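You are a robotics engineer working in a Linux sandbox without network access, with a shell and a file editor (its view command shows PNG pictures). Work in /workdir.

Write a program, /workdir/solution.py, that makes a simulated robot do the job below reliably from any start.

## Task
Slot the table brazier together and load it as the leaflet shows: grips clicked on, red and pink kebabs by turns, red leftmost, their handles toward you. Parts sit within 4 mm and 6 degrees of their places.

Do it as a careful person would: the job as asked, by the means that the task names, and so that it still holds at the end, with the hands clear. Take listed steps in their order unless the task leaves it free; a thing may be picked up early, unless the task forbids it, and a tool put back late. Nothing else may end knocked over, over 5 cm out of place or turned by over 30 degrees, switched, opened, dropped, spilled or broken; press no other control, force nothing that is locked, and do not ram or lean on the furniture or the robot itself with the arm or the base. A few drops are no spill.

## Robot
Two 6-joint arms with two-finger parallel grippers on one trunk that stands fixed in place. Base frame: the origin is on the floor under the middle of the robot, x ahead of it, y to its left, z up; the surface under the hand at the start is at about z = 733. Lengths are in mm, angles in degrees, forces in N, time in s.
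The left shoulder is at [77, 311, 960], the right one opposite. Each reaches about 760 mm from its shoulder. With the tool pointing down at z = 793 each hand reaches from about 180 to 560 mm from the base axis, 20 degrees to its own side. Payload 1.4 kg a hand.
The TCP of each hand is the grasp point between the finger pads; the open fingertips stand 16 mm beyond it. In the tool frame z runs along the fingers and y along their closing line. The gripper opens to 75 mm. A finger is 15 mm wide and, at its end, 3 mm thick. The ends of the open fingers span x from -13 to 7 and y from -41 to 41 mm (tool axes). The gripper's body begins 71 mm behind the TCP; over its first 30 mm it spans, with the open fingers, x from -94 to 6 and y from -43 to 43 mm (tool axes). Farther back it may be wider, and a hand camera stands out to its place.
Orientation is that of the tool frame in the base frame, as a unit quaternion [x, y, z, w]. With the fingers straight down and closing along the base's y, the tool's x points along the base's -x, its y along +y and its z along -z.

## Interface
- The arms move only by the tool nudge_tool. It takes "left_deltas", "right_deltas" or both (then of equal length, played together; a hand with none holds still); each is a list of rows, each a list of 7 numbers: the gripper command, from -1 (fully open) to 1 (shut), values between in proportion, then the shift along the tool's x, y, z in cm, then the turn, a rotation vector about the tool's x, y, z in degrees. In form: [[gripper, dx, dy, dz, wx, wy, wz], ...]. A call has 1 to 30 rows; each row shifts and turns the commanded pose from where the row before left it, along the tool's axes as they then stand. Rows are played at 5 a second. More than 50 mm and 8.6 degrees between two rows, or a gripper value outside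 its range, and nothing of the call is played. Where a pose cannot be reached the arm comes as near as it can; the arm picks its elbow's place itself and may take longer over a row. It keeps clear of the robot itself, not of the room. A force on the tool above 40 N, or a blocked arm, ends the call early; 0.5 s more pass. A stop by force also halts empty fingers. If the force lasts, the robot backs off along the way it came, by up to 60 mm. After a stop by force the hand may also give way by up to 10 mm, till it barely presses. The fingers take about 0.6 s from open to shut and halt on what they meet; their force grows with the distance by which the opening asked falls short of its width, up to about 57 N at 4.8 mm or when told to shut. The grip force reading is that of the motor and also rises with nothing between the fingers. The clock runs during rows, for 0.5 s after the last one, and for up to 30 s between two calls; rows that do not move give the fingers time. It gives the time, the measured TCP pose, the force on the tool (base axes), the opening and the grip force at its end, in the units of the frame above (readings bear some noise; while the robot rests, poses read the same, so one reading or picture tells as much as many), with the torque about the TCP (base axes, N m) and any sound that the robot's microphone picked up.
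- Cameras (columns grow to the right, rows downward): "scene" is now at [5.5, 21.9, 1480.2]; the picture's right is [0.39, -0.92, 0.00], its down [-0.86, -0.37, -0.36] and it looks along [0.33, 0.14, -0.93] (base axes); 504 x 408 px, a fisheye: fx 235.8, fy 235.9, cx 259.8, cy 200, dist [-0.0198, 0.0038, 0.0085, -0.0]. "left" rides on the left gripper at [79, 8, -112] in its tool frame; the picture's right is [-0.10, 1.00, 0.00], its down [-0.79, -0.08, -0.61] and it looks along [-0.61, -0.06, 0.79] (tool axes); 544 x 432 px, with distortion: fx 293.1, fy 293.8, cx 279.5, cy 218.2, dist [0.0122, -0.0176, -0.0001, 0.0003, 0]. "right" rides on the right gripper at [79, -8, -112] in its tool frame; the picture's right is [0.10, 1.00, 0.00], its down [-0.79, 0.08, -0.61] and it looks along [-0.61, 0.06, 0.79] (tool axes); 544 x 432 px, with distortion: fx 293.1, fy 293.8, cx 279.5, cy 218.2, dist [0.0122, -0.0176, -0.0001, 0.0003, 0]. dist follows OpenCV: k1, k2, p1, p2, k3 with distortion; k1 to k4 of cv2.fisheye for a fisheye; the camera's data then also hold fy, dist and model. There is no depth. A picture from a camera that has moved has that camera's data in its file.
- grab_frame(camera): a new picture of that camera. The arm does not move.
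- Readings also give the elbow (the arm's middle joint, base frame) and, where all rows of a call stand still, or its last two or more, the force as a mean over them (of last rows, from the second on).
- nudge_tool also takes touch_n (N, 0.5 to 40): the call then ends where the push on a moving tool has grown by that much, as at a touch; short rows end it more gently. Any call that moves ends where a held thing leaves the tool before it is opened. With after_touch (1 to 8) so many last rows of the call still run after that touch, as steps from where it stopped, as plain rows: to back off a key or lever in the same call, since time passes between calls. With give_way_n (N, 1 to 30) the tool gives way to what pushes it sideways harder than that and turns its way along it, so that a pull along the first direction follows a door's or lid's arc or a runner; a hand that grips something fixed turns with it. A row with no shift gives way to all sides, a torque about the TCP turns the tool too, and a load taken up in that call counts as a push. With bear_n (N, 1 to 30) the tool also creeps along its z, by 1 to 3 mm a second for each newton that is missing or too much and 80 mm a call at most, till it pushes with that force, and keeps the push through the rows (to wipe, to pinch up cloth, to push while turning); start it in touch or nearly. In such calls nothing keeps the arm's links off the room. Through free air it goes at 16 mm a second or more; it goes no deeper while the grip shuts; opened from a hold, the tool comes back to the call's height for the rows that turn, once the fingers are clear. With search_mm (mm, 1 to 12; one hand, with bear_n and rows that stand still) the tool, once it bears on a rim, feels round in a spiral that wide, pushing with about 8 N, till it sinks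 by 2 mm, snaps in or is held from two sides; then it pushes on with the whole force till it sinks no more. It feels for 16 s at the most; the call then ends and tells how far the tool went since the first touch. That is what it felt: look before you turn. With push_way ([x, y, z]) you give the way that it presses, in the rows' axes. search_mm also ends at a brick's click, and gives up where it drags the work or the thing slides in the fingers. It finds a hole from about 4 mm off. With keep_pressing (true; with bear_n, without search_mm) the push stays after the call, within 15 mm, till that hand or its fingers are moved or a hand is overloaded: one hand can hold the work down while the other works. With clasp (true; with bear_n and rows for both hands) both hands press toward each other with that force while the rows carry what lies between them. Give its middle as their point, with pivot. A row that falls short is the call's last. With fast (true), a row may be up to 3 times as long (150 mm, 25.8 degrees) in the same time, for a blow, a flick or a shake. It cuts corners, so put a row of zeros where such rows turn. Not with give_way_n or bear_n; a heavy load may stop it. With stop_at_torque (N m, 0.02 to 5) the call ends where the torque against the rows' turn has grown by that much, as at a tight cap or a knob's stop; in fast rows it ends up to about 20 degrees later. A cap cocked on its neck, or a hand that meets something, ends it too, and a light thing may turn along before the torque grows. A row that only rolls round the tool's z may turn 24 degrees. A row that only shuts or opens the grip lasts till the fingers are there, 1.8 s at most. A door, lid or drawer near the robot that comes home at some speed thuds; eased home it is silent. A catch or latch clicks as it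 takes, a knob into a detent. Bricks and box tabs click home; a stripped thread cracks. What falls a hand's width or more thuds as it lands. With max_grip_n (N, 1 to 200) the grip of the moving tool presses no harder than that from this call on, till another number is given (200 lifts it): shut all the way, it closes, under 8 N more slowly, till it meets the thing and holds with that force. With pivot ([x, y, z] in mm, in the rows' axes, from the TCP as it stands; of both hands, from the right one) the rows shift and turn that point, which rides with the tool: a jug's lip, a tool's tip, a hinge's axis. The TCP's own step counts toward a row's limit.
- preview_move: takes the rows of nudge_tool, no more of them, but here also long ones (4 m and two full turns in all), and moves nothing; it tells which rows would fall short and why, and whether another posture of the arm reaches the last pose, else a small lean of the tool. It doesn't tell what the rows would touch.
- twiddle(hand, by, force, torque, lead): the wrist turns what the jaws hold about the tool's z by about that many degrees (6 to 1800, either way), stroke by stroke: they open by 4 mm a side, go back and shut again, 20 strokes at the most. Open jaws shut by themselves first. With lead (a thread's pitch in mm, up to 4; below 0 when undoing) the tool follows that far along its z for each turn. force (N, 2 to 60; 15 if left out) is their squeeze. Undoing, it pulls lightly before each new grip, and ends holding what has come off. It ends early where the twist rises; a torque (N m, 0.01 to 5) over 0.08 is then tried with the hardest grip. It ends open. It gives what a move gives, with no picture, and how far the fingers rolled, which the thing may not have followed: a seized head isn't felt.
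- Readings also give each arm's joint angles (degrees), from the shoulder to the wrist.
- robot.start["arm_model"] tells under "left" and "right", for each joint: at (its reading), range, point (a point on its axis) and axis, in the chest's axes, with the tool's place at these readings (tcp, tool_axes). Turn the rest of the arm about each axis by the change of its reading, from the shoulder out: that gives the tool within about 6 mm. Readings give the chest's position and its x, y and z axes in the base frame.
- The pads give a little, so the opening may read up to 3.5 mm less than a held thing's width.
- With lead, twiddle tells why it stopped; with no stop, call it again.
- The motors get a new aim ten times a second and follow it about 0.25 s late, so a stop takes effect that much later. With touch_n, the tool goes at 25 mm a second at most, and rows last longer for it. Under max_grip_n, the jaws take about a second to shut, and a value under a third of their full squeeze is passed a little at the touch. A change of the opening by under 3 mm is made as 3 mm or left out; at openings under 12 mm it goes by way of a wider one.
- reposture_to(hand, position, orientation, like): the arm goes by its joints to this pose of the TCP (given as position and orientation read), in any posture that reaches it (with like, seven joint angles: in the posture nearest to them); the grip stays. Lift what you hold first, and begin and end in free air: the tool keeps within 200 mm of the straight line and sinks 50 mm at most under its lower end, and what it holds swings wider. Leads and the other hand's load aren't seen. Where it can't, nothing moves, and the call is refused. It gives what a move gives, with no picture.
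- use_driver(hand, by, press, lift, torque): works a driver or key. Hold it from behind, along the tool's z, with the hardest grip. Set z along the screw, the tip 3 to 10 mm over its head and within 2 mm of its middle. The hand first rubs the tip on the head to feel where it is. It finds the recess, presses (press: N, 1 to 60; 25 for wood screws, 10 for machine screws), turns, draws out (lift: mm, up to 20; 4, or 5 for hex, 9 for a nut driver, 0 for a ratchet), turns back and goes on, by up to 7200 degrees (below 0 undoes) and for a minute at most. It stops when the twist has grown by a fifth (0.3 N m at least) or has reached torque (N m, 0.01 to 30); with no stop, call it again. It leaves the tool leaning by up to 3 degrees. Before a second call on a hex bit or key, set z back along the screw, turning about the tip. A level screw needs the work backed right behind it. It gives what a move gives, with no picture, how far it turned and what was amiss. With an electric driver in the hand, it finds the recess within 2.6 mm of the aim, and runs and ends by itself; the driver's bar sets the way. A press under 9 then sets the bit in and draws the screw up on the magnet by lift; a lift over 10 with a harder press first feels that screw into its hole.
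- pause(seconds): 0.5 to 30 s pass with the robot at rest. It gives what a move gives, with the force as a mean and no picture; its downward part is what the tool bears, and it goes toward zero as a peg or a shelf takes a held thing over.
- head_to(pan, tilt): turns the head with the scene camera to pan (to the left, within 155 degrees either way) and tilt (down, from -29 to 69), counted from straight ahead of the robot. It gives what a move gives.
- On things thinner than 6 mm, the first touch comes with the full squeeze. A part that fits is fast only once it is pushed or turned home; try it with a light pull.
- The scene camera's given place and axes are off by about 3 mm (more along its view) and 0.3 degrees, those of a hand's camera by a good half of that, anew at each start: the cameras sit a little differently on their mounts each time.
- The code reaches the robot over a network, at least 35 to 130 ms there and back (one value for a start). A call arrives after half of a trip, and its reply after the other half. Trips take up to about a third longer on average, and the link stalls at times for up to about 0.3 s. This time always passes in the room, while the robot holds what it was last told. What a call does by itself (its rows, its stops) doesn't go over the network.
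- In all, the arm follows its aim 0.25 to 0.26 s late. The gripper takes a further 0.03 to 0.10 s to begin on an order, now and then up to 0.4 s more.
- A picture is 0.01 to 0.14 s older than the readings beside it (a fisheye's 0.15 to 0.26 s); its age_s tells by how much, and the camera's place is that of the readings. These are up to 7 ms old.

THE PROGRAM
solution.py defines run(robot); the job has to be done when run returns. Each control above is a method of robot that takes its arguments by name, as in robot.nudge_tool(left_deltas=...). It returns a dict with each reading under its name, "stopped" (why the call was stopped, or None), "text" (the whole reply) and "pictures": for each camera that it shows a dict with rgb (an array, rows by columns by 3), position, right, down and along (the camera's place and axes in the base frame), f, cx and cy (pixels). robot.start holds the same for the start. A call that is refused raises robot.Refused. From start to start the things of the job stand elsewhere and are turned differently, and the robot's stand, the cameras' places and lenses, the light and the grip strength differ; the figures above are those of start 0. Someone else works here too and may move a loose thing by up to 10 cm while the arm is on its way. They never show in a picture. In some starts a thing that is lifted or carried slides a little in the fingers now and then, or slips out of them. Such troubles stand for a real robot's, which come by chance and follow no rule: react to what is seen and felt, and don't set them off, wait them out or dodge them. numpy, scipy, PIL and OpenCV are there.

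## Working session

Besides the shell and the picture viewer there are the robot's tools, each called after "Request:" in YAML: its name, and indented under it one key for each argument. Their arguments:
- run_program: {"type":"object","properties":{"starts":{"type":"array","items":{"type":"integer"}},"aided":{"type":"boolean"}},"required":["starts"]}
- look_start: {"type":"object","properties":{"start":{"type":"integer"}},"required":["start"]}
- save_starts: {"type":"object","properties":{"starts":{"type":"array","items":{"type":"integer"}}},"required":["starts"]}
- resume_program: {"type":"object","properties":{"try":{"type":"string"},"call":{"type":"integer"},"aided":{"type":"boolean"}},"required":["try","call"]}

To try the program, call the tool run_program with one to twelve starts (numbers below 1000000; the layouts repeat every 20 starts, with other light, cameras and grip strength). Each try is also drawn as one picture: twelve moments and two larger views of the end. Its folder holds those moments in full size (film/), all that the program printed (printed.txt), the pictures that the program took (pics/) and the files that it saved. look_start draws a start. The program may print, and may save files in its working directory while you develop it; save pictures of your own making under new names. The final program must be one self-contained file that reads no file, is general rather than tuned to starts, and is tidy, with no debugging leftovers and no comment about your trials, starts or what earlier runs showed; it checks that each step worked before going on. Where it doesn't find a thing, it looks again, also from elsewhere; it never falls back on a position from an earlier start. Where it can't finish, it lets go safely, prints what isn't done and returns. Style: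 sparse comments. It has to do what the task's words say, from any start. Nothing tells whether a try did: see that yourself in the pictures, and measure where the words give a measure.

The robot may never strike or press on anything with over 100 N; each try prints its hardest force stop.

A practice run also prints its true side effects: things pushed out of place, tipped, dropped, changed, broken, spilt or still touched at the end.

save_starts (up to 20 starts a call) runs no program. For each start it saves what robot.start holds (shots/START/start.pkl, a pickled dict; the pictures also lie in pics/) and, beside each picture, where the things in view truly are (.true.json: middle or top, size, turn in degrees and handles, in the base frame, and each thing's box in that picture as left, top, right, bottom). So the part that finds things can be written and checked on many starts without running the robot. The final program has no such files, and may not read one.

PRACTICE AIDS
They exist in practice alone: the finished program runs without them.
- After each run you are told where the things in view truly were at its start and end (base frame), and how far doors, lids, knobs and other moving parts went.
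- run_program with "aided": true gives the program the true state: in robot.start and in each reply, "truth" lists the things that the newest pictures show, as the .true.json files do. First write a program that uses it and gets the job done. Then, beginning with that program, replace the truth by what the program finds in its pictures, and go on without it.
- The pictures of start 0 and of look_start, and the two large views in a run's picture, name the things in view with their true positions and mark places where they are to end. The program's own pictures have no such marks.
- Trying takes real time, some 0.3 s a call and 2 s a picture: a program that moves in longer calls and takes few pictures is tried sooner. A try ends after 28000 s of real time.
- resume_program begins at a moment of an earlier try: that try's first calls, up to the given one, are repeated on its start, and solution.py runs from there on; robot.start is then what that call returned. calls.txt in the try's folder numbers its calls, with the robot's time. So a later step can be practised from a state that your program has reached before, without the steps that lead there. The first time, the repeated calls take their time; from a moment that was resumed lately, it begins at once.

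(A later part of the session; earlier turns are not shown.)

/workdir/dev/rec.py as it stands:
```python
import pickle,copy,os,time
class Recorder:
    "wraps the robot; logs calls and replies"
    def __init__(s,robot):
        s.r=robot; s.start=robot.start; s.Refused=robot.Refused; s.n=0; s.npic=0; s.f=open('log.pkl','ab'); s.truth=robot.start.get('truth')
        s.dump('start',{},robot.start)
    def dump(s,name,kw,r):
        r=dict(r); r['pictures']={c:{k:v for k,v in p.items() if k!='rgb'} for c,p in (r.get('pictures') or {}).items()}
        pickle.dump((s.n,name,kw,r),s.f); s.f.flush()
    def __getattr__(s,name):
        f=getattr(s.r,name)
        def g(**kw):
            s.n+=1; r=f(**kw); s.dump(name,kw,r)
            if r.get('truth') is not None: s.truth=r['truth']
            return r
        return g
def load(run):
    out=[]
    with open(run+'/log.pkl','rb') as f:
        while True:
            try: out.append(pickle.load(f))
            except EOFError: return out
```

```bash
cd /workdir; cat src/f_motion.py src/g_looking.py
```

```text
from e_search import *  # DEV


# ---------------------------------------------------------------- motion

class Setback(Exception):
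    """A step did not work out; the job looks again and retries."""


PARKED = dict(left=np.array([56.0, -25, 28, 80, 0, 0]), right=np.array([-42.0, -25, 28, 80, 0, 0]))
JOINT_FRICTION = np.array([0.03, 0.24, 0.08, 0.22, 0.24, 0.26])
JOINT_GIVE = np.array([0.17, 0.17, 0.17, 4.0, 4.0, 4.0])


def inside(shape, points, reach=60.0):
    """Distance of points from a shape, both in its frame; exact only below `reach`."""
    flat = points.reshape(-1, 3).astype(np.float32)
    out = np.full(len(flat), reach, np.float32)
    near = np.flatnonzero(((flat > shape.corners.min(0) - reach) & (flat < shape.corners.max(0) + reach)).all(1))
    if len(near):
        planes, ends, flat = shape.planes.astype(np.float32), np.cumsum(shape.counts), flat[near].T
        heights = [(planes[a:b, :3] @ flat + planes[a:b, 3:]).max(0) for a, b in zip(ends - shape.counts, ends)]
        out[near] = np.minimum(np.min(heights, 0), reach)
    return out.reshape(points.shape[:-1])


def distance_to(belief, names, points, reach=60.0):
    flat = points.reshape(-1, 3).astype(np.float32)
    low, high, out = flat.min(0), flat.max(0), np.full(len(flat), reach, np.float32)
    for name in names:
        T, s = belief.pose(name), belief.shape(name)
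        middle = carry(T, [s.middle])[0]
        if norm(middle - np.clip(middle, low, high)) < s.radius + reach:
            T = inv(T).astype(np.float32)
            out = np.minimum(out, inside(s, flat @ T[:3, :3].T + T[:3, 3], reach))
    return out.reshape(points.shape[:-1])


def clearance(belief, hand, tools, opening=None, ignore=(), loads=None, reach=40.0, sink=0.0):
    """Least distance of the hand, its arm and what it holds from everything else, for each tool pose."""
    if loads is None:
        loads = {name: belief.relative(name, hand)[0] for name in belief.held(hand)}
    shape = hand_shape(hand, round(belief.opening[hand] if opening is None else opening))
    skin = np.vstack([shape.skin] + [carry(T, belief.shape(name).skin) for name, T in loads.items()])
    points = carry(tools, skin)
    names = [n for n in list(belief.things) + [OTHER[hand]] if n not in ignore and n not in loads]
    sparse, own = points[..., ::5, :], arm_spheres(hand, tools)
    x, y, z = np.moveaxis(sparse, -1, 0)
    gaps = [distance_to(belief, names, points, reach), points[..., 2] - belief.floor + sink * (skin[:, 2] > -20),
            np.hypot(x + 10, y) - 90, np.maximum(np.maximum(x - DECK[0], np.abs(y) - DECK[1]), z - DECK[2]),
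            y - belief.fence[0], belief.fence[1] - y, own[..., 1] - ARM_RADII - belief.fence[0],
            distance_to(belief, names, own, reach + 55) - ARM_RADII, own[..., 2] - ARM_RADII - TABLE]
    upper_arm = np.concatenate([own[..., :2, :], np.broadcast_to(shoulder(hand) + (15, 0, 0), own[..., :1, :].shape)], -2)
    gaps.append((norm(sparse[..., None, :] - upper_arm) - (35, 35, 50)).min(-1))
    if reach < 20:
        theirs = np.vstack([carry(belief.pose(name), belief.shape(name).skin) for name in names])
        theirs = theirs[norm(theirs[:, None] - tools[..., :3, 3].reshape(-1, 3)[::7]).min(1) < 200]
        gaps += [inside(shape, carry(inv(tools), theirs), reach)] * (len(theirs) > 0)
    if OTHER[hand] not in ignore:
        other = arm_spheres(OTHER[hand], belief.pose(OTHER[hand]))
        gaps += [(norm(sparse[..., None, :] - other) - ARM_RADII).min(-1),
                 (norm(own[..., None, :] - other) - ARM_RADII - ARM_RADII[:, None]).min(-1)]
    return np.min([g.min(-1) for g in gaps], 0)


def effort(hand, a, b):
    """Roughly the seconds that a move between two sets of joint angles takes."""
    A, B = forward(hand, a), forward(hand, b)
    return np.maximum(norm(A[..., :3, 3] - B[..., :3, 3]) / 200, norm(a - b) / 45)


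def plan_path(belief, hand, goal, margin=22.0):
    """Motor angles from here to the goal by a lazy roadmap search, or None."""
    start = belief.joints[hand]
    ends = belief.true_tool(hand, np.array([start, goal]))
    room = clearance(belief, hand, ends)

    def free(joints):
        tools = belief.true_tool(hand, joints)
        away = norm(tools[:, None, :3, 3] - ends[:, :3, 3])
        needed = np.minimum(margin, (room - 2.5 + 0.12 * away).min(1))
        return clearance(belief, hand, tools, reach=margin + 5) >= needed

    def joined(a, b):
        path = np.linspace(a, b, int(effort(hand, a, b) * 12) + 3)[1:-1]
        return free(path[::3]).all() and free(path).all()

    if joined(start, goal):
        return [goal]
    rng = np.random.default_rng(1)
    for count in (60, 250):
        share = np.r_[np.zeros(4), np.ones(4), np.clip(rng.uniform(-0.2, 1.2, count), 0, 1)]
        offsets = np.c_[rng.normal(-20, 50, count), rng.normal(0, 50, count), rng.uniform(0, 220, count)]
        offsets = np.vstack([np.outer([30, 60, 100, 150] * 2, UP), offsets])
        tilts = np.vstack([np.zeros((8, 6)), np.c_[np.zeros((count, 3)), rng.normal(0, count / 15 + 8, (count, 3))]])
        tools = shift(*offsets.T) @ belief.true_tool(hand, start + share[:, None] * (goal - start)) @ from_vector(tilts)
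        nodes, spare = belief.solve(hand, tools)
        nodes = nodes[spare > 2]
        nodes = np.vstack([start, goal, nodes[free(nodes)] if len(nodes) else nodes])
        cost = effort(hand, nodes[:, None], nodes[None]) + 0.3
        cost[0, 1] = cost[1, 0] = np.inf
        checked = set()
        while len(checked) < 150:
            length, before = dijkstra(np.where(np.isfinite(cost), cost, 0), indices=1, return_predecessors=True)
            if not np.isfinite(length[0]):
                break
            route = [0]
            while route[-1] != 1:
                route.append(before[route[-1]])
            for i, j in zip(route, route[1:]):
                if (i, j) not in checked:
                    checked.add((i, j))
                    if not joined(nodes[i], nodes[j]):
                        cost[i, j] = cost[j, i] = np.inf
                        break
            else:
                return list(nodes[route[1:]])
    return None


class Rig:
    """The robot's arms and cameras, tied to the belief."""

    def __init__(self, robot):
        self.robot, self.belief, self.heard = robot, Belief(), ""
        self.tool, self.lens, self.aim, self.command, self.drag, self.trim, self.asked = ({} for _ in range(7))
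        self.take(robot.start)
        for camera, picture in robot.start["pictures"].items():
            self.mount(camera, picture)
        for hand in HANDS:
            self.aim[hand] = self.command[hand] = self.belief.joints[hand]
            self.drag[hand], self.trim[hand], self.asked[hand] = np.zeros(6), np.zeros(6), 75.0

    def take(self, reply):
        self.reply = reply
        self.heard += str(reply.get("heard") or "")
        for hand in HANDS:
            T = shift(*reply[hand + "_position"])
            T[:3, :3] = Rotation.from_quat(reply[hand + "_orientation"]).as_matrix()
            self.tool[hand] = T
            self.belief.read(hand, T, reply[hand + "_grip_width"])
        return reply

    def mount(self, camera, picture):
        C = frame(picture["right"], picture["down"], picture["along"], picture["position"])
        C[:3, :3] = Rotation.from_matrix(C[:3, :3]).as_matrix()
        if camera in HANDS:
            C = inv(self.tool[camera]) @ C
            if norm(C[:3, 3] - CAMERA_PLACE[camera]) < 4:
                C[:3, 3] = CAMERA_PLACE[camera]
        self.belief.mounts[camera], self.lens[camera] = C, View(camera, picture)

    def picture(self, camera):
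        picture = self.robot.grab_frame(camera=camera)["pictures"][camera]
        if camera not in HANDS:
            self.mount(camera, picture)
        return View(camera, picture)

    def play(self, hand, commands, **options):
        """Sends the steps between commanded motor angles as rows. Returns why the move was stopped, or None."""
        far, angle = gap(forward(hand, commands[:-1]), forward(hand, commands[1:]))
        counts = np.maximum(far / 47, angle / 8).astype(int) + 1
        pieces = [np.linspace(a, b, n, False) for a, b, n in zip(commands, commands[1:], counts)]
        poses = forward(hand, np.vstack(pieces + [commands[-1]]))
        steps = to_vector(inv(poses[:-1]) @ poses[1:]) * (0.1, 0.1, 0.1, 1, 1, 1)
        rows = np.c_[np.full(len(steps), 1 - self.asked[hand] / 37.5), steps].tolist()
        for k in range(0, len(rows), 30):
            reply = self.take(self.robot.nudge_tool(**{hand + "_deltas": rows[k:k + 30]}, **options))
            stopped = reply["stopped"] or "out of reach" * ("out of reach" in reply["text"])
            if stopped:
                self.aim[hand] = self.belief.joints[hand]
                self.command[hand] = self.aim[hand] + self.lead(hand, self.aim[hand]) + self.drag[hand]
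                return stopped
        return None

    def lead(self, hand, joints):
        """What the command needs beyond the motor angles to bear the load."""
        return self.trim[hand] - JOINT_GIVE * self.belief.torques(hand, joints, links=False)

    def follow(self, hand, path, speed=220.0, contact=False, **options):
        """Moves through motor angles, leading each joint by its friction. In contact the lag is kept."""
        knots = [self.aim[hand]] + list(path)
        dense = np.vstack([np.linspace(a, b, 30)[k > 0:] for k, (a, b) in enumerate(zip(knots, knots[1:]))])
        tools = forward(hand, dense)
        far, angle = gap(tools[:-1], tools[1:])
        rows = np.r_[0, np.cumsum(np.maximum(far / (speed / 5), angle / min(7.0, speed / 15)) + 1e-6)]
        steps = np.ones(int(rows[-1]) + 1)
        if len(steps) > 2:
            steps = np.r_[0.5, steps, 0.4]
        marks = np.r_[0, np.cumsum(steps), steps.sum()] * rows[-1] / steps.sum()
        joints = np.column_stack([np.interp(marks, rows, column) for column in dense.T])
        drags = [self.drag[hand]]
        for step in np.diff(joints, axis=0):
            drags.append(np.clip(drags[-1] + 4 * step, -JOINT_FRICTION, JOINT_FRICTION))
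        commands = joints + drags + self.lead(hand, joints)
        commands[0] = self.command[hand]
        commands[1:] = np.clip(commands[1:], *LIMITS)
        self.aim[hand], self.drag[hand], self.command[hand] = joints[-1], drags[-1], commands[-1]
        stopped = self.play(hand, commands, **options)
        if not contact and not stopped:
            miss = 0.75 * (self.aim[hand] - self.belief.joints[hand])
            self.aim[hand] = self.aim[hand] - miss
            if self.belief.held(hand):
                self.trim[hand] = self.trim[hand] + miss
            else:
                self.command[hand] = self.command[hand] - miss
        return stopped

    def relax(self, hand):
        """Ends all pushing and bearing, so that the hand stays put when it lets go."""
        self.aim[hand], self.trim[hand], self.drag[hand] = self.belief.joints[hand], np.zeros(6), np.zeros(6)
        self.play(hand, np.linspace(self.command[hand], self.aim[hand], 4))
        self.command[hand] = self.aim[hand]

    def lag(self, hand):
        """How far the tool stands from where it was sent."""
        return self.tool[hand][:3, 3] - forward(hand, self.aim[hand])[:3, 3]

    def settle(self, hand, T, within=1.2, tries=3):
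        """Takes out what the soft joints leave between the tool and T."""
        for _ in range(tries):
            A = self.belief.pose(hand)
            if max(norm((A - T)[:3, 3] * (1, 1, 0.5)), 2 * gap(A, T)[1]) < within:
                break
            if self.follow(hand, [self.belief.solve(hand, T)[0]], 60):
                raise Setback("the hand met something")

    def travel(self, hand, goal, margin=22.0):
        """Free move around everything, to motor angles."""
        if norm(goal - self.belief.joints[hand]) < 0.3:
            return
        path = plan_path(self.belief, hand, goal, margin)
        if path is None:
            raise Setback("no way there")
        if self.follow(hand, path, 150 if self.belief.held(hand) else 220):
            raise Setback("the move was stopped")
        if gap(self.tool[hand], forward(hand, goal))[0] > 20:
            raise Setback("the arm fell short")

    def go(self, hand, T, margin=22.0):
        goal, spare = self.belief.solve(hand, T)
        if spare < 0:
            raise Setback("out of reach")
        self.travel(hand, goal, margin)

    def park(self, hand):
        if norm(PARKED[hand] - self.belief.joints[hand]) > 4:
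            self.travel(hand, PARKED[hand])

    def glide(self, hand, T, speed=80.0, within=None, **options):
        """Straight move. Returns why it was stopped, or None."""
        A = self.belief.true_tool(hand, self.aim[hand])
        step = to_vector(inv(A) @ T)
        shares = np.linspace(0, 1, int(norm(step[:3]) / 15 + norm(step[3:]) / 6) + 2)[1:]
        path, spare = self.belief.solve(hand, A @ from_vector(shares[:, None] * step))
        if spare.min() < -1.5:
            raise Setback("out of reach")
        stopped = self.follow(hand, path, speed, **options)
        if within and not stopped:
            self.settle(hand, T, within)
        return stopped

    def jaws(self, hand, opening, force=200):
        self.asked[hand] = float(np.clip(opening, 0, 75))
        self.play(hand, np.zeros((2, 6)), max_grip_n=force)
        return self.belief.opening[hand]
from f_motion import *  # DEV
def note(*words): pass  # DEV


# ---------------------------------------------------------------- looking

LANDMARKS = ("base", "grate", "briquette", "end_plate", "side_plate", "grip", "tray", "red_kebab", "pink_kebab")


def centre(belief, name):
    return carry(belief.pose(name), [belief.shape(name).middle])[0]


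def viewpoints(belief, hand, targets, distances, rng, count=500):
    """Random tool poses from which the hand's camera sees one of the points past the fingers."""
    targets = np.atleast_2d(targets)
    targets = targets[rng.integers(len(targets), size=count)]
    way = targets - shoulder(hand)
    joints = np.zeros((count, 6))
    joints[:, 0] = np.arctan2(way[:, 1], way[:, 0]) / DEG
    joints[:, 3:] = rng.uniform((25, -45, -105), (105, 45, 105), (count, 3))
    tools = forward(hand, joints)
    rays = unit(np.c_[rng.uniform(-0.38, -0.1, count), rng.uniform(-0.2, 0.2, count), np.ones(count)])
    seen = CAMERA_PLACE[hand] + rays * rng.uniform(*distances, (count, 1))
    tools[:, :3, 3] = targets - np.einsum("nij,nj->ni", tools[:, :3, :3], seen)
    joints, spare = belief.solve(hand, tools)
    return joints[spare > 6]


def doubt_after(belief, view, names, H, root):
    """Log volume of the uncertainty of H x that a picture of these things would leave."""
    information = np.eye(root.shape[1])
    E = visible_edges(belief, view, names)
    if E is not None:
        J = np.einsum("nk,nkr->nr", E.across, linearise(belief, view, E, root)[1])
        information += (J.T * E.count * np.where(norm(E.contrast) > 0, 0.5, 0.15) / E.sigma ** 2) @ J
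    A = H @ root
    return np.linalg.slogdet(A @ np.linalg.solve(information, A.T) + 0.04 * np.eye(len(H)))[1] / 2


class Watcher(Rig):
    """Keeps the belief true to the pictures."""

    def __init__(self, robot):
        super().__init__(robot)
        self.rng = np.random.default_rng(0)

    def slack(self, name):
        """How a thing may have moved unnoticed: in the fingers, in its seat or on the table."""
        parent = self.belief.things[name].parent
        if parent in HANDS:
            return [4, 0.5, 4, 1.5, 8, 1.5], self.belief.pose(parent)
        return ([2, 2, 3, 2, 2, 2] if parent else [6, 6, 0.3, 0.3, 0.3, 4]), shift(*centre(self.belief, name))

    def observe(self, camera, focus=(), extra=3):
        """Takes a picture and fits the things in focus and a few others. Returns the fits by name."""
        self.view = self.picture(camera)
        B, view = self.belief, self.view
        if camera in HANDS and not B.held(camera) and B.spread(view.key, camera)[1] > 0.12:
            fit(B, view, [camera])
        names = B.named(*LANDMARKS)
        E = visible_edges(B, view, names)
        weight = np.zeros(len(names)) if E is None else np.bincount(
            E.owner, E.count * np.where(norm(E.contrast) > 0, 1, 0.3), len(names))
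        others = [names[k] for k in np.argsort(-weight) if weight[k] > 6 and names[k] not in focus]
        anchors = [name for name in others if B.things[name].parent not in HANDS]
        if anchors and B.spread(view.key, anchors[0])[3:].max() > 1.0:
            fit(B, view, anchors[:6])
        fits = {name: track(B, view, name) for name in others[:extra]}
        fits.update({name: track(B, view, name, self.slack(name)) for name in focus})
        return fits

    def aim_camera(self, hand, targets, names, H, distances=(230, 330), margin=35.0, tries=14):
        """Takes the hand to where a picture of the named things tells most about H x."""
        B = self.belief
        joints = viewpoints(B, hand, targets, distances, self.rng)[:90]
        if len(joints):
            joints = joints[clearance(B, hand, B.true_tool(hand, joints), reach=margin + 5) >= margin][:tries]
        variance, axes = np.linalg.eigh(B.P)
        root, here, costs = axes * np.sqrt(np.maximum(variance, 0)), B.joints[hand], []
        for candidate in joints:
            B.joints[hand] = candidate
            costs.append(doubt_after(B, self.lens[hand], names, H, root) + 0.25 * effort(hand, here, candidate))
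        B.joints[hand] = here
        for k in np.argsort(costs)[:3]:
            if plan_path(B, hand, joints[k], 0.75 * margin) is not None:
                self.travel(hand, joints[k], 0.75 * margin)
                return True
        return False

    def calibrate(self, hand, views=6):
        """Learns how the arm's readings err, from views of the things on its side of the table."""
        B = self.belief
        names = B.named(*LANDMARKS)
        targets = [centre(B, n) for n in names if (centre(B, n)[1] - 30) * SIDE[hand] > -120]
        H = np.vstack([np.eye(len(B.x))[B.blocks[hand, part]] / np.c_[ARM_ERRORS[part]] * 6
                       for part in ("zero", "sag", "stand")])
        for k in range(views):
            wary = B.spread(hand)[3:].max() > 1.0
            if self.aim_camera(hand, targets, names, H, (330, 400) if wary else (230, 340), 80 if wary else 45):
                self.observe(hand, extra=6)
        self.park(hand)


COUNTS = dict(leaflet=1, tray=1, base=1, grate=1, rack=1, side_plate=2, red_kebab=3, pink_kebab=3, briquette=2, grip=2,
              end_plate=2)
KINDS = {kind + (str(k + 1) if count > 1 else ""): kind for kind, count in COUNTS.items() for k in range(count)}
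TALLEST = TABLE + 132


class Finder(Watcher):
    """Finds the things that the belief lacks."""

    def __init__(self, robot):
        super().__init__(robot)
        self.calibrated, self.inspected = set(), set()

    def missing(self):
        return [name for name in KINDS if name not in self.belief.things]

    def forget(self, name):
        del self.belief.things[name]
        self.inspected.discard(name)

    def overview(self, pan=0):
        self.take(self.robot.head_to(pan=pan, tilt=58))
        self.observe("scene")
        return Snapshot(self.belief, self.view)

    def glance(self, points, shots, distances):
        """Adds a picture of the points by a free hand, from a side that the earlier ones were not taken from."""
        B, options, target = self.belief, [], points.mean(0)
        seen = unit(np.array([shot.pose[:3, 3] for shot in shots]) - target)
        for hand in [hand for hand in HANDS if not B.held(hand) and target[1] * SIDE[hand] > -150]:
            lens, joints = self.lens[hand], viewpoints(B, hand, target, distances, self.rng, 800)[:200]
            if len(joints):
                tools = B.true_tool(hand, joints)
                cameras = tools @ B.mounts[hand]
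                uv = lens.project(carry(inv(cameras), points))
                shown = (lens.inside(uv, 15) > sample(silhouette(B, lens, B.pose(lens.key), [hand], 8), uv)).mean(1)
                ways = unit(cameras[:, :3, 3] - target)
                novelty = np.minimum(np.arccos((ways @ seen.T).max(1)) / DEG, 25) - 60 * np.maximum(0.8 - ways[:, 2], 0)
                costs = 2 * effort(hand, B.joints[hand], joints) - novelty - 80 * shown - target[1] * SIDE[hand] / 10
                clear = clearance(B, hand, tools, ignore=[OTHER[hand]]) > 30
                options += [(cost, hand, j) for cost, j in zip(costs[clear], joints[clear])]
        for _, hand, joints in sorted(options, key=lambda option: option[0])[:5]:
            if not B.held(OTHER[hand]):
                self.park(OTHER[hand])
            if plan_path(B, hand, joints) is not None:
                self.travel(hand, joints)
                self.observe(hand, extra=4)
                shots.append(Snapshot(B, self.view))
                return True
        return False

    def spot_all(self, shot):
        for name in self.missing():
            if name in self.missing() and KINDS[name] != "end_plate":
                spot(self.belief, shot, name, "racked_sides" if name == "rack" else KINDS[name], self.rng)

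    def find_end_plates(self, overview):
        """These may stand, lie or lean, also on one another; it takes several views to tell."""
        B, shots = self.belief, [overview]
        names = [name for name in self.missing() if KINDS[name] == "end_plate"]
        for hand in HANDS:
            if not B.held(hand):
                self.jaws(hand, 4)
        spots = table_spots(TABLE + 40)
        for _ in range(4):
            dark = sum(shot.lookup(cv2.erode(shot.evidence(B), square(3)), spots, channel=DARK) for shot in shots[:1])
            if dark.max() < 0.5:
                return
            self.glance(self.rng.choice(spots[dark > 0.5], 60), shots, (300, 420))
        self.shots = shots  # DEV
        place_end_plates(B, shots, names, self.rng)

    def inspect(self, name, overview):
        """Settles from near whether a grip stands or lies, and which side its pocket is on."""
        B, shots = self.belief, [overview]
        for _ in range(3):
            if not self.glance(carry(B.pose(name), B.shape(name).corners), shots, (190, 250)):
                break
            flat = shift(*centre(B, name)[:2], TABLE) @ turn("z", heading(B.pose(name)))
            rests = flat, flat @ shift(0, 13, 6.5) @ turn("x", 90)
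            if adopt(B, self.view, name, "grip", [(T, 0.25) for T in rests]):
                pocket, standing = pocket_side(B, self.view, name), B.pose(name)[2, 2] > 0.5
                note("pocket", name, standing, round(pocket, 3))  # DEV
                if pocket < -0.05:
                    enter(B, name, "grip", B.pose(name) @ shift(z=26) @ turn("y", 180), 1.5)
                    fit(B, self.view, [name])
                if standing or abs(pocket) > 0.05:
                    return self.inspected.add(name)
        self.forget(name)

    def search(self):
        """Finds all that is missing: by the head's camera, then by those of the hands."""
        B = self.belief
        B.floor = TALLEST
        for pan in (0, 25, -25, 0):
            if pan == 0 or set(map(KINDS.get, self.missing())) - {"end_plate"}:
                overview = self.overview(pan)
                self.spot_all(overview)
            elif pan > 0:
                break
        if "tray" in B.things and "rack" in B.things and not self.calibrated:
            B.fence = np.array([B.pose("tray")[1, 3] - 380, B.pose("rack")[1, 3] + 450])
        for hand in sorted(set(HANDS) - self.calibrated, reverse=True):
            self.calibrate(hand)
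            self.calibrated.add(hand)
        if "end_plate" in map(KINDS.get, self.missing()):
            self.find_end_plates(overview)
        B.floor = TABLE
        for name in sorted(set(B.named("grip")) - self.inspected):
            self.inspect(name, overview)
```

```bash
cd /workdir; cat src/h_grasps.py src/i_handling.py
```

```text
from g_looking import *  # DEV


# ---------------------------------------------------------------- grasps

X_AXIS, Y_AXIS = np.eye(3)[:2]
GRASP = np.dtype([("pose", float, (4, 4)), ("held", float, (4, 4)), ("cost", float), ("give", float), ("push", float),
                  ("lift", float), ("width", float), ("opening", float), ("force", float), ("style", "U5")])
TIP_GAP = 1.5


def span(limit, step):
    return np.arange(-limit, limit + 1, step)


def pinches(points, closing, leans, bite, width, opening, give=0.0, cost=0.0, force=200, style="flat"):
    """Tool poses on a thing. The fingertips reach `bite` past a point, or up to `give` less where the table is in
    the way, and lean from the thing's upright about the closing line."""
    rows = []
    for (k, point), y, lean in itertools.product(enumerate(points), (closing, -closing), leans):
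        T = frame(np.cross(UP, y), y, -UP, point) @ turn("y", lean) @ shift(z=bite - 16)
        rows.append((T, T, cost + 0.5 * (k > 0), give, 0, 40, width, opening, force, style))
    return rows


def ledge_pinches():
    """Pinches on the ledge of a fallen end plate. Taken askew, the plate turns square to the pads as it lifts."""
    rows = []
    for face, sign, skew, lean in itertools.product((1, -1), (1, -1), span(60, 5), span(45, 15)):
        y, z = sign * UP, -face * Y_AXIS
        square = frame(np.cross(y, z), y, z, (0, face * 9.5, LEDGE - 2))
        T = square @ turn("x", skew) @ turn("y", lean)
        width = 4 * np.cos(skew * DEG) + 12.5 * abs(np.sin(skew * DEG))
        opening = 2 * round(max(width + 9, 19) / 2)
        tips = np.array(list(itertools.product((-5.5, 6.5), (-opening / 2 - 3, opening / 2 + 3), (16,))))
        depth = ((face * carry(T, tips)[:, 1]).min() - 2) / -(face * T[1, 2])
        push = (opening - width) / 2 * abs(np.tan(skew * DEG)) + 2
        held = square @ turn("y", lean) @ shift(z=-10 - abs(skew) / 10)
        cost = 2 + (skew / 18) ** 2 + (lean / 40) ** 2
        rows.append((T @ shift(z=depth), held, cost, 0, push, 75, 4, opening, 200, "ledge"))
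    return rows


GRASPS = dict(
    base=pinches([(x, y, 14) for x in (0, 60, -60) for y in (101, -101)], Y_AXIS, span(20, 10), 3, 3, 22)
    + pinches([(x, 0, 14) for x in (148.5, -148.5)], X_AXIS, span(20, 10), 3, 3, 22),
    end_plate=pinches([(0, 0, 96), (35, 0, 80), (-35, 0, 80)], Y_AXIS, span(50, 10), 8, 3, 24) + ledge_pinches(),
    side_plate=pinches([(0, 0, 55), (38, 0, 55), (-38, 0, 55)], Y_AXIS, span(54, 9), 10, 3, 22),
    grate=pinches([(0, 0, 19)], X_AXIS, span(32, 8), 8, 6, 28),
    briquette=pinches([(0, 0, 0), (22, 0, 0), (-22, 0, 0)], Y_AXIS, span(60, 10), 3, 36, 62, force=20, style="edge"),
    grip=pinches([(0, 0, 16)], Y_AXIS, span(40, 10), 8, 13, 34)
    + pinches([(0, 0, 11)], X_AXIS, span(127.5, 7.5), 7, 60, 75, give=7, cost=1),
    red_kebab=pinches([(-112, 0, 0), (-135, 0, 0)], Y_AXIS, span(48, 8), 5, 15, 32))
GRASPS["pink_kebab"] = GRASPS["red_kebab"]


@functools.lru_cache
def sound_grasps(kind):
    choices = np.array(GRASPS[kind], GRASP).view(np.recarray)
    return choices[[inside(SHAPES[kind], carry(g.pose, hand_shape("left", g.opening).skin)).min() > 0.2 for g in choices]]


def grasps(kind):
    """The grasps in which the open hand keeps clear of the thing itself."""
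    return sound_grasps(kind).copy()


def lowest(hand, tools, openings):
    """Height over the table of the open hand's lowest corner."""
    out = np.zeros(len(tools))
    for size in set(openings):
        out[openings == size] = carry(tools[openings == size], hand_shape(hand, size).corners)[..., 2].min(-1)
    return out - TABLE


def grasps_at(hand, kind, T):
    """The grasps that the table leaves on a thing at T."""
    choices = grasps(kind)
    tools = T @ choices.pose
    back = np.maximum(TIP_GAP - lowest(hand, tools, choices.opening), 0) / np.maximum(-tools[:, 2, 2], 1e-3)
    choices.cost += np.where((back <= choices.give) & (tools[:, 2, 2] < -0.3), 0.2 * back, np.inf)
    choices.pose, choices.held = (poses @ shift(z=-np.minimum(back, choices.give)) for poses in (choices.pose, choices.held))
    return choices


def headroom(belief, name, T, tools):
    """The lift that brings the fingertips clear of the thing's top."""
    return carry(T, belief.shape(name).corners)[:, 2].max() - carry(tools, [(0, 0, 16)])[..., 0, 2] + 15


def awkwardness(belief, hand, tools, lifted):
    """Cost of working with the tool in these poses; infinite out of reach."""
    spare = np.minimum(belief.solve(hand, tools)[1], belief.solve(hand, lifted)[1])
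    tilt = np.arccos(np.clip(-tools[..., 2, 2], -1, 1)) / DEG
    return np.where(spare > 2.5, (tilt / 40) ** 2 + 8 / np.maximum(spare, 1), np.inf)


def rate(belief, hand, name, T, choices, rise=0.0, least=2.0):
    """Cost of each grasp while the thing is at T; infinite where it cannot be done."""
    tools = T @ choices.pose
    lifted = shift(z=np.maximum(headroom(belief, name, T, tools), np.maximum(choices.lift, rise))) @ tools
    cost = awkwardness(belief, hand, tools @ shift(z=choices.push), lifted @ shift(z=choices.push))
    possible = np.isfinite(cost + choices.cost) & (lowest(hand, tools, choices.opening) > 0)
    cost[~possible] = np.inf
    for size in set(choices.opening[possible]):
        k = np.flatnonzero((choices.opening == size) & possible)
        room = clearance(belief, hand, np.array([tools[k], lifted[k]]), size, (name, OTHER[hand]), {}, 12, 12).min(0)
        cost[k] += np.where(room > least, 0.2 * (12 - room), np.inf)
    return cost


def taking_costs(giver, opening, local, choices, costs):
    """Adds to the costs of the other hand's grasps for nearness to a hand that holds the thing at `local`."""
    costs = np.array(costs)
    for size in set(choices.opening[np.isfinite(costs)]):
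        k = np.flatnonzero((choices.opening == size) & np.isfinite(costs))
        tools = local @ choices.pose[k] @ shift(z=[[0], [-25], [-50]])
        points = carry(tools, hand_shape(OTHER[giver], size).skin)
        apart = inside(hand_shape(giver, opening), points).min((0, 2))
        costs[k] += np.where(apart > 6, 20 / np.maximum(apart, 1), np.inf)
    return costs
from h_grasps import *  # DEV


# ---------------------------------------------------------------- handling

class Lost(Setback):
    """A thing is not where it was believed to be."""

    def __init__(self, name):
        super().__init__(f"lost sight of the {name}")
        self.name = name


class Handler(Finder):
    """Picks things up, passes them from hand to hand and puts them down."""

    def __init__(self, robot):
        super().__init__(robot)
        self.grasp = {}

    def confirm(self, name, *cameras):
        """Makes sure by the first camera that shows it well that the thing is where it is believed to be."""
        for camera in cameras:
            found = self.observe(camera, [name])[name]
            if found.ok and found.seen > 5:
                return
        raise Lost(name)

    def close_on(self, hand, name, g):
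        B = self.belief
        width = self.jaws(hand, 0, g.force)
        note("closed", width, to_vector(B.relative(name, hand, g.pose)[0]))  # DEV
        if not max(g.width - 6, 1) < width < g.width + (13 if g.style == "ledge" else 4):
            self.jaws(hand, g.opening)
            return False
        B.attach(name, hand)
        self.grasp[hand] = g
        if g.style == "ledge":
            B.put(name, "end_plate", inv(g.held), [0.01] * 6, hand)
            B.loosen(name, [3, 0.5, 2.5, 3, 4, 1], B.pose(hand))
        else:
            B.loosen(name, [0.7, 4, 0.7, 4, 1, 4], B.pose(hand))
            B.constrain(name, hand, np.eye(4), [99, 0.3, 99, 0.4 if g.style == "flat" else 3, 99, 0.6], g.pose)
        return True

    def let_go(self, hand, name, parent=None):
        self.belief.attach(name, parent)
        self.relax(hand)
        self.jaws(hand, self.grasp[hand].opening)

    def seize(self, hand, name, g):
        """Looks at the thing from above, goes down and shuts the fingers on it."""
        B = self.belief

        def over(height):
            return shift(z=height) @ B.pose(name) @ g.pose

        high = headroom(B, name, B.pose(name), over(0))
        self.park(OTHER[hand])
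        self.jaws(hand, g.opening)
        for _ in range(3):
            self.go(hand, over(high))
            self.confirm(name, hand)
            if gap(B.pose(hand), over(high))[0] < 8:
                break
        self.settle(hand, over(high), 2)
        self.glide(hand, over(min(12, high / 2)), 70, within=1.5)
        self.glide(hand, over(0) @ shift(z=g.push), 40, contact=True)
        note("at grasp", self.lag(hand))  # DEV
        if not self.close_on(hand, name, g):
            self.glide(hand, shift(z=high) @ B.pose(hand))
            raise Setback(f"missed the {name}")

    def pick(self, hand, name, g):
        B = self.belief
        self.seize(hand, name, g)
        T = B.pose(hand)
        if self.glide(hand, shift(z=max(headroom(B, name, B.pose(name), T), g.lift)) @ T, 50):
            raise Setback(f"the {name} did not come along")
        self.confirm(name, hand, "scene")
        note("in hand", B.opening[hand], to_vector(B.relative(name, hand, g.held)[0]))  # DEV

    def meeting(self, giver, name, choices, costs):
        """A pose in the air at which the other hand can take the thing, and its grasp there."""
        B, taker = self.belief, OTHER[giver]
        local = B.relative(name, giver)[0]
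        costs = taking_costs(giver, self.grasp[giver].opening, local, choices, costs)
        usable = [k for k in np.argsort(costs)[:24] if np.isfinite(costs[k])]
        joints = self.rng.uniform((-70, 0, 0, -20, -70, -110), (10, 0, 0, 100, 70, 110), (1500, 6))
        tools = forward(giver, joints * (SIDE[giver], 1, 1, 1, 1, 1))
        tools[:, :3, 3] = self.rng.uniform((320, -90, 920), (470, 130, 1030), (len(tools), 3))
        spare = B.solve(giver, tools @ shift(z=-40))[1]
        spare = np.minimum(spare, B.solve(giver, tools)[1])
        tools, spare = tools[spare > 8], spare[spare > 8]
        taking = tools[:, None] @ local @ choices.pose[usable]
        spare = np.minimum(spare[:, None], np.minimum(B.solve(taker, taking)[1], B.solve(taker, taking @ shift(z=-55))[1]))
        cost = np.where(spare > 8, 40 / spare, np.inf) + costs[usable]
        cost += 1.5 * (tools[:, None, 2, 2] + taking[..., 2, 2])
        before = dict(B.joints)
        try:
            for i, k in zip(*np.unravel_index(np.argsort(cost, None)[:80], cost.shape)):
                g = choices[usable[k]]
                B.joints[giver] = B.solve(giver, tools[i])[0]
                both = np.array([taking[i, k], taking[i, k] @ shift(z=-55)])
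                if (np.isfinite(cost[i, k]) and clearance(B, giver, tools[i], ignore=[taker]) > 25
                        and clearance(B, taker, both, g.opening, [name, giver]).min() > 25
                        and clearance(B, taker, both, g.opening, [name]).min() > 6):
                    return tools[i], g
        finally:
            B.joints.update(before)
        raise Setback(f"no way to pass the {name} over")

    def hand_over(self, giver, name, choices, costs):
        B, taker = self.belief, OTHER[giver]
        T, g = self.meeting(giver, name, choices, costs)

        def before(distance):
            return B.pose(name) @ g.pose @ shift(z=-distance)

        self.park(taker)
        self.go(giver, T)
        self.confirm(name, giver, "scene")
        self.jaws(taker, g.opening)
        self.go(taker, before(55))
        self.confirm(name, taker, giver)
        self.glide(taker, before(42), 60, within=2)
        self.observe(taker, [name])
        self.settle(taker, before(42), 2)
        self.glide(taker, before(0), 50, contact=True)
        note("taking", self.lag(taker))  # DEV
        if not self.close_on(taker, name, g):
            self.glide(taker, B.pose(taker) @ shift(z=-55))
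            raise Setback(f"missed the {name}")
        self.follow(taker, [B.joints[taker]], contact=True)
        self.relax(giver)
        self.jaws(giver, self.grasp[giver].opening)
        self.glide(giver, B.pose(giver) @ shift(z=-40))
        self.park(giver)
        self.confirm(name, taker, "scene")
        return g

    def press(self, hand):
        """Pushes straight down, harder and harder, till a snap has been heard."""
        for force in (6, 12, 18, 24, 29, 33):
            if "snap" in self.heard or self.bear(hand, force):
                break
        if self.belief.pressing[hand]:
            self.bear(hand, 0.0)
        return "snap" in self.heard

    def bear(self, hand, force):
        self.belief.pressing[hand] = force
        note("press", force, to_vector(self.belief.pose(hand)), self.lag(hand), self.reply[hand + "_wrist_force"])  # DEV
        return self.follow(hand, [self.aim[hand]], contact=True)

    def misfit(self, name, place):
        return to_vector(inv(place.pose) @ self.belief.relative(name, "base")[0])

    def put(self, hand, name, place):
        """Lowers the held thing into its place and lets go."""
        B, helper, stage = self.belief, OTHER[hand], place.stage
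        focus = [name, "base"]

        def over(height):
            return shift(z=height) @ B.pose("base") @ place.pose @ inv(B.relative(name, hand)[0])

        def sink(height):
            self.glide(hand, over(height), 40, contact=True)
            note("down", height, self.misfit(name, place), self.lag(hand))  # DEV
            return self.misfit(name, place)[2] < max(height, stage.snap) + 4.5

        self.park(helper)
        self.go(hand, over(stage.rise))
        self.observe(hand, focus)
        self.settle(hand, over(stage.rise), 3)
        cameras = [hand]
        B.loosen(name, [0.7, 0.2, 0.7, 0.2, 0.7, 0.2], B.pose(hand))
        mouth = carry(B.pose("base") @ place.pose, [(0, 0, stage.entry)])
        if self.aim_camera(helper, mouth, focus, B.relative(name, "base")[1], (190, 320), 45):
            cameras.insert(0, helper)
        for attempt in range(4):
            self.glide(hand, over(stage.entry + 8), 60, within=2)
            note("blind", self.misfit(name, place))  # DEV
            for camera in cameras:
                self.observe(camera, focus)
            note("mouth", self.misfit(name, place), B.spread(name, "base"))  # DEV
            self.settle(hand, over(stage.entry + 8))
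            self.heard = ""
            if stage.entry > 10 and not sink(stage.entry - 10):
                continue
            if stage.play[1] > 2:
                self.glide(hand, over(8), 50, within=1)
            if sink(-3) and (not stage.snap or self.press(hand)):
                break
        else:
            self.glide(hand, over(stage.rise))
            raise Setback(f"the {name} does not go in")
        self.let_go(hand, name, "base")
        B.loosen(name, [1, 1, 2, 2, 2, 1])
        B.constrain(name, "base", place.pose, stage.play)
        self.glide(hand, shift(z=max(headroom(B, name, B.pose(name), B.pose(hand)) + 10, stage.rise / 2)) @ B.pose(hand), 70)
        self.confirm(name, *cameras, "scene")
        note("placed", self.misfit(name, place))  # DEV
```

```bash
cd /workdir; cat src/j_job.py solution.py dev/driver_resume.py dev/hook.py dev/ed.py
```

```text
from i_handling import *  # DEV


# ---------------------------------------------------------------- job

def stage(kind, spots, rise, entry, play, turns=(0, 180), snap=0.0):
    """One picture of the leaflet. The spots are in the frame of the base, whose x points to the robot's left.
    A part comes in from `rise` above its spot, meets its guides at `entry` and is left with some `play`."""
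    return SimpleNamespace(**locals())


def notches(xs):
    return [shift(x, 0, FLOOR + SIDE_RISE + NOTCH + 1) @ turn("z", -90) for x in xs]


STAGES = [
    stage("end_plate", [shift(x, 0, FLOOR) @ turn("z", 90) for x in (END_X, -END_X)], 55, 20,
          (0.6, 0.5, 0.6, 1, 0.2, 0.3)),
    stage("side_plate", [shift(0, y, FLOOR + SIDE_RISE) for y in (SIDE_Y, -SIDE_Y)], 88, 65,
          (0.7, 0.7, 0.6, 1, 0.2, 0.3)),
    stage("grate", [shift(0, 0, FLOOR + LEDGE)], 100, 70, (9, 9, 0.6, 0.2, 0.2, 9)),
    stage("briquette", [shift(x, 0, FLOOR + LEDGE + 19.6) for x in (68, -68)], 90, 8, (9, 9, 0.7, 2, 0.5, 9)),
    stage("grip", [shift(x, 0, FLOOR + TAB_TOP - 16) @ turn("z", 90) for x in (END_X, -END_X)], 50, 16,
          (1, 1, 1, 2, 1, 1), snap=5),
    stage("red_kebab", notches(NOTCHES[1::2]), 45, 8, (9, 1, 0.7, 3, 0.5, 0.7), (0,)),
    stage("pink_kebab", notches(NOTCHES[0::2]), 45, 8, (9, 1, 0.7, 3, 0.5, 0.7), (0,))]
PASSING = 6.0


def reach_cost(belief, bases):
    """How awkward the far side plate, the hardest part to reach, is for each pose of the base."""
    choices = grasps("side_plate")
    seats = bases @ shift(0, -SIDE_Y * np.sign(heading(bases)), FLOOR + SIDE_RISE)
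    tools = seats[:, None] @ choices.pose
    return np.min([awkwardness(belief, hand, tools, shift(z=STAGES[1].rise) @ tools) + choices.cost + extra
                   for hand, extra in (("left", 0), ("right", 1))], (0, 2))


def floor_room(belief, skip, points):
    """Distance of points on the table from the footprints of the things."""
    free = np.ones((800, 500), np.uint8)
    for name in belief.things:
        for corners, _ in belief.shape(name).solids * (name != skip):
            pixels = carry(belief.pose(name), corners)[:, :2] / 2 + (0, 400)
            cv2.fillConvexPoly(free, cv2.convexHull(pixels.round().astype(np.int32)), 0)
    signed = cv2.distanceTransform(free, cv2.DIST_L2, 5) - cv2.distanceTransform(1 - free, cv2.DIST_L2, 5)
    return 2 * sample(signed, points[..., :2] / 2 + (0, 400))


def plan_slide(belief):
    """Poses that slide the base past its neighbours till it lies across, with all its seats in reach."""
    start = belief.pose("base")
    askew = abs(wrap(heading(start) - 90, 180))
    if askew < 18 and reach_cost(belief, start[None])[0] < 2.2:
        return []
    axes = span(120, 8), span(128, 8), span(110 if askew > 40 else 20 + 5 * round(askew / 5), 5)
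    dx, dy, angle = grid(*axes)
    poses = shift(dx, dy) @ start @ turn("z", angle)
    ring = np.array(rounded(150, 102.5, 10))
    outline = np.vstack([np.linspace(a, b, int(norm(a - b) / 14) + 1, False) for a, b in zip(ring, np.roll(ring, 1, 0))])
    room = floor_room(belief, "base", carry(poses, np.c_[outline, 0 * outline[:, 0]])).min(1)
    crowding = np.minimum(np.exp((14 - room) / 5), 1e4)
    index = np.arange(len(poses)).reshape([len(axis) for axis in axes])
    edges = []
    for step in list(itertools.product((-1, 0, 1), repeat=3))[14:]:
        a, b = (index[tuple(slice(max(s * k, 0), n + min(s * k, 0)) for k, n in zip(step, index.shape))].ravel()
                for s in (1, -1))
        edges.append((norm(np.array(step) * (8, 8, 12)) * (1 + (crowding[a] + crowding[b]) / 4), a, b))
    weight, a, b = np.concatenate(edges, 1)
    graph = coo_matrix((weight, (a.astype(int), b.astype(int))), (len(poses),) * 2)
    cost, before = dijkstra(graph, False, len(poses) // 2, return_predecessors=True)
    askew = np.abs(wrap(heading(poses) - 90, 180))
    cost += np.where(askew < 14, 60 * crowding + 2 * askew, np.inf)
    goals = np.argsort(cost + 4 * np.maximum(poses[:, 0, 3] - 510, 0))[:500]
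    route = [goals[np.argmin(cost[goals] + 40 * reach_cost(belief, poses[goals]) ** 2)]]
    while before[route[-1]] >= 0:
        route.append(before[route[-1]])
    note("slide", poses[route[0]][:2, 3], heading(poses[route[0]]), room[route[::-1]].round())  # DEV
    return list(poses[route[-2::-1]])


class Job(Handler):
    """Works through the leaflet."""

    def __init__(self, robot):
        super().__init__(robot)
        self.placed = {}

    def slide_base(self, route):
        """Pinches the rim of the base and slides it along the first part of the route."""
        B, choices, route = self.belief, grasps("base"), route[:9]
        costs = np.array([[rate(B, hand, "base", T, choices) for T in [B.pose("base")] + route]
                          for hand in HANDS]).max(1) + choices.cost
        move = to_vector(inv(B.pose("base")) @ route[-1])
        push = unit(np.r_[move[:2], 130 * move[5] * DEG])
        costs += np.abs(130 * push[2] - choices.pose[:, 0, 3] * push[1] + choices.pose[:, 1, 3] * push[0]) / 50
        if not np.isfinite(costs.min()):
            if len(route) == 1:
                raise Setback("no hold on the base")
            return self.slide_base(route[:len(route) // 2])
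        k, best = np.unravel_index(costs.argmin(), costs.shape)
        hand, g = HANDS[k], choices[best]
        self.seize(hand, "base", g)
        local = inv(B.pose("base")) @ B.pose(hand)
        try:
            for T in route:
                if self.glide(hand, T @ local, 45):
                    raise Setback("the base is stuck")
            self.settle(hand, T @ local, 1.5, 5)
            note("slid", to_vector(inv(T) @ B.pose("base")), self.trim[hand])  # DEV
        finally:
            self.let_go(hand, "base")
            T = B.pose("base")
            B.put("base", "base", shift(*T[:2, 3], TABLE) @ turn("z", heading(T)), [5, 5, 0.4, 0.1, 0.1, 2.5])
        self.glide(hand, shift(z=60) @ B.pose(hand))
        self.confirm("base", hand, "scene")

    def places(self, stage):
        facing = turn("z", 0 if heading(self.belief.pose("base")) > 0 else 180)
        taken = [place.spot for place in self.placed.values()]
        return [SimpleNamespace(stage=stage, pose=facing @ spot @ turn("z", angle), spot=(stage.kind, k))
                for k, spot in enumerate(stage.spots) for angle in stage.turns if (stage.kind, k) not in taken]

    def seat_costs(self, hand, name, places, choices, least=2.0):
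        B = self.belief
        costs = np.full((len(places), len(choices)), np.inf)
        fit_for_it = choices.style != "ledge"
        for row, place in zip(costs, places):
            if fit_for_it.any():
                row[fit_for_it] = rate(B, hand, name, B.pose("base") @ place.pose, choices[fit_for_it],
                                       place.stage.rise, least)
        return costs

    def onward_costs(self, name, places):
        """For each hand and grasp: the cost of seating the thing, and of doing so or else passing it on."""
        choices = grasps(self.belief.things[name].kind)
        direct = {hand: self.seat_costs(hand, name, places, choices).min(0) for hand in HANDS}
        passed = {hand: np.where(choices.style == "ledge", np.inf, 2 * PASSING + direct[OTHER[hand]].min())
                  for hand in HANDS}
        return direct, {hand: np.minimum(direct[hand], passed[hand]) + choices.cost for hand in HANDS}

    def choose(self, kind, places):
        """The hand, thing and grasp that begin the easiest way to one of the places."""
        B, options = self.belief, []
        names = [name for name in B.named(kind) if name not in self.placed]
        direct, onward = self.onward_costs(names[0], places)
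        for name, hand in itertools.product(names, HANDS):
            choices = grasps_at(hand, kind, B.pose(name))
            first = rate(B, hand, name, B.pose(name), choices) + choices.cost
            options += [(cost + seat, True, hand, name, g) for cost, seat, g in zip(first, direct[hand], choices)]
            options += [(cost + PASSING, False, hand, name, g) for cost, g in zip(first, choices)]
        best, choice = np.inf, None
        for cost, final, hand, name, g in sorted(options, key=lambda option: option[0]):
            if not final and cost + onward[OTHER[hand]].min() < best:
                cost += taking_costs(hand, g.opening, inv(g.held), grasps(kind), onward[OTHER[hand]]).min()
            elif not final:
                continue
            if cost < best:
                best, choice = cost, (hand, name, g)
        if choice is None:
            raise Setback(f"no way to take the {kind} to its place")
        note("choose", choice[:2], choice[2].style, to_vector(choice[2].pose), round(best, 1))  # DEV
        return choice

    def advance(self, stage):
        """Makes the next move of a stage: a pick, a pass or a put."""
        B, places = self.belief, self.places(stage)
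        holding = [(hand, name) for hand in HANDS for name in B.held(hand)]
        if not holding:
            return self.pick(*self.choose(stage.kind, places))
        hand, name = holding[0]
        actual = np.array([self.grasp[hand]], GRASP).view(np.recarray)
        actual.pose[0] = inv(B.relative(name, hand)[0])
        costs = self.seat_costs(hand, name, places, actual, -0.5)[:, 0]
        if not np.isfinite(costs.min()):
            return self.hand_over(hand, name, grasps(stage.kind), self.onward_costs(name, places)[1][OTHER[hand]])
        place = places[costs.argmin()]
        note("put", name, hand, place.spot, costs.round(1))  # DEV
        self.put(hand, name, place)
        self.placed[name] = place
import sys; sys.path[:0]=['/workdir/src','/workdir/dev']
import traceback
from j_job import *
from hook import *
notes(); watch(Watcher)
def run(robot):
    R=Job(Recorder(robot)); B=R.belief; tr=robot.start['truth']
    try:
        B.floor=TALLEST
        for h in HANDS: R.park(h)
        R.search(); log('ERR',errs(B,tr),R.missing())
        checkpoint(R,'found'); pickle.dump(R.shots,open('shots.pk','wb'))
    except Exception: log(traceback.format_exc())
import sys; sys.path[:0]=['/workdir/src','/workdir/dev']
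import i_handling,j_job,traceback
from j_job import *
from hook import *
i_handling.note=j_job.note=lambda *a:log('   ',*a)
watch(Watcher)
KEY=dict(end_plate='end plate',side_plate='side plate',grate='grate',briquette='briq',grip='grip',red_kebab='lamb',pink_kebab='minced')
def run(robot):
    R=Job(Recorder(robot)); restore(R,'022_start19',239); B=R.belief
    try:
        for st in STAGES:
            for k in range(8):
                if not R.places(st): break
                checkpoint(R,st.kind); R.advance(st); log(tr(R,KEY[st.kind]))
        checkpoint(R,'end')
    except Exception: log(traceback.format_exc())
import sys,os,time,pickle; sys.path[:0]=['/workdir/src','/workdir/dev']
import d_vision, g_looking
from draw import *
from rec import Recorder
np.set_printoptions(precision=1,suppress=True,linewidth=170)
LOG=None; T0=time.time()
def log(*a):
    global LOG
    if LOG is None: LOG=open('dev.log','a')
    print(*a,file=LOG,flush=True)
def truth_things(B,truth,sig=1.5,seed=0):
    cnt={}; rng=np.random.default_rng(seed)
    for t in truth:
        k,T=true_pose(t); sg=[sig,sig,.3,.1,.1,1]
        if 'plate' in k: sg=[sig,sig,.5,1,.3,1]
        if k in('grate','briquette','grip'): T[2,3]+=TABLE-carry(T,SHAPES[k].corners)[:,2].min()
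        if t['tilt']>45: sg=[sig,.5,sig,.5,1,.5] if k=='grip' else [2,2,2,2,2,2]
        if 'kebab' in k:
            sg=[2,sig,.5,3,1,1]; T[2,3]=751.7
        cnt[k]=cnt.get(k,0)+1; n=k if k in('base','grate') else f'{k}{cnt[k]}'; B.put(n,k,T,sg)
        if k=='end_plate' and t['tilt'] in(98,99) and t['centre'][2]<=745: snap(B,n)
    sp=min(B.named('side_plate'),key=lambda n:B.pose(n)[0,3])
    B.put('rack','rack',shift(*B.pose(sp)[:2,3],TABLE)@turn('z',-90),[1]*6)
    kb=B.named('red_kebab','pink_kebab')
    B.put('tray','tray',shift(*np.mean([carry(B.pose(n),[[-35,0,0]])[0] for n in kb],0)[:2],TABLE)@turn('z',heading(B.pose(kb[0]))),[2,2,.3,.1,.1,1])
    B.fence=np.array([B.pose('tray')[1,3]-380,B.pose('rack')[1,3]+450])
def watch(cls):
    "logs each observation and keeps picture + belief"
    pic,obs=cls.picture,cls.observe
    def picture(s,c):
        s._view=pic(s,c); s._before=pickle.dumps(slim(s.belief)); return s._view
    def observe(s,c,focus=(),*a,**k):
        r=obs(s,c,focus,*a,**k); n=s.robot.n
        txt=' '.join(f"{short(n_)}{'*' if n_ in focus else ''}:{f.seen:.0f}/{f.quality*100:.0f}/{f.step:.1f}" for n_,f in r.items())
        log(f'  [{n}] {c[0].upper()} {txt}')
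        v=s._view; os.makedirs('obs',exist_ok=True)
        pickle.dump((c,dict(rgb=v.rgb.astype('u1'),f=v.focal[0],fy=v.focal[1],cx=v.centre[0],cy=v.centre[1],dist=v.dist,model='fish' if v.fisheye else ''),s._before,slim(s.belief),txt),open(f'obs/{n}.pk','wb'))
        return r
    cls.picture,cls.observe=picture,observe
def slim(B):
    import copy; B=copy.copy(B); return B
def short(n): return {'end_':'E','side':'S','grat':'G','briq':'Q','grip':'g','red_':'r','pink':'p','base':'B','tray':'T'}.get(n[:4],n)+(n[-1] if n[-1].isdigit() else '')
def checkpoint(R,tag=''):
    d={k:v for k,v in R.__dict__.items() if k not in('robot','_view','_before','reply','view','shots')}
    pickle.dump(d,open(f'ck{R.robot.n}.pk','wb')); log(f'CHECKPOINT {R.robot.n} {tag} t={time.time()-T0:.0f}')
def restore(R,run,n):
    R.__dict__.update(pickle.load(open(f'/workdir/runs/{run}/ck{n}.pk','rb'))); R.robot.n=n; R.take(R.robot.start)
def state(R,h):
    r=R.reply; return f"lag{R.lag(h)} F{np.array(r[h+'_wrist_force'])} w{r[h+'_grip_width']} gf{r[h+'_gripper_force']} {r['stopped'] or ''}"
def snap(B,name):
    T=B.pose(name); p=T[:3,3]
    W=shift(p[0],p[1],0)@turn('z',heading(T))@turn('x',99.0); W[2,3]+=TABLE-carry(W,B.shape(name).corners)[:,2].min()
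    B.put(name,'end_plate',W,[.2]*6); B.loosen(name,[1.5,1.5,0,0,0,1],shift(*carry(W,[(0,0,62)])[0]))
def upgrade(R):
    B=R.belief
    if not hasattr(B,'pressing'): B.pressing=dict.fromkeys(HANDS,0.0)
def tr(R,key):
    return [(t['centre'],t['yaw'],t['tilt']) for t in R.robot.truth if key in t['name']]

def err(B,n,tr):
    k=B.things[n].kind; T=B.pose(n); c=carry(T,[SHAPES[k].middle])[0]
    ts=[true_pose(t)[1] for t in tr if KIND.get(t['name'])==k]
    if not ts: return ''
    W=min(ts,key=lambda W:norm(carry(W,[SHAPES[k].middle])[0]-c))
    return f"{norm(carry(W,[SHAPES[k].middle])[0]-c):.0f}/{abs(wrap(heading(T)-heading(W),180)):.0f}"+(f"/{np.arccos(np.clip(T[:3,2]@W[:3,2],-1,1))/DEG:.0f}" if k in('grip','end_plate') else '')
def errs(B,tr): return ' '.join(f'{short(n)}:{err(B,n,tr)}' for n in B.things if err(B,n,tr))
def notes():
    for m in ('g_looking','i_handling','j_job'): __import__(m).note=lambda *a:log('   ',*a)
import glob
def sub(f,a,b,n=1):
    f=glob.glob(f'/workdir/src/{f}_*.py')[0] if len(f)==1 else f
    s=open(f).read(); assert a in s,(f,a); open(f,'w').write(s.replace(a,b,n))
def between(f,a,b,new):
    "replaces from the start of a up to (not including) b"
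    f=glob.glob(f'/workdir/src/{f}_*.py')[0] if len(f)==1 else f
    s=open(f).read(); i=s.index(a); j=s.index(b,i) if b else len(s); open(f,'w').write(s[:i]+new+s[j:])
```

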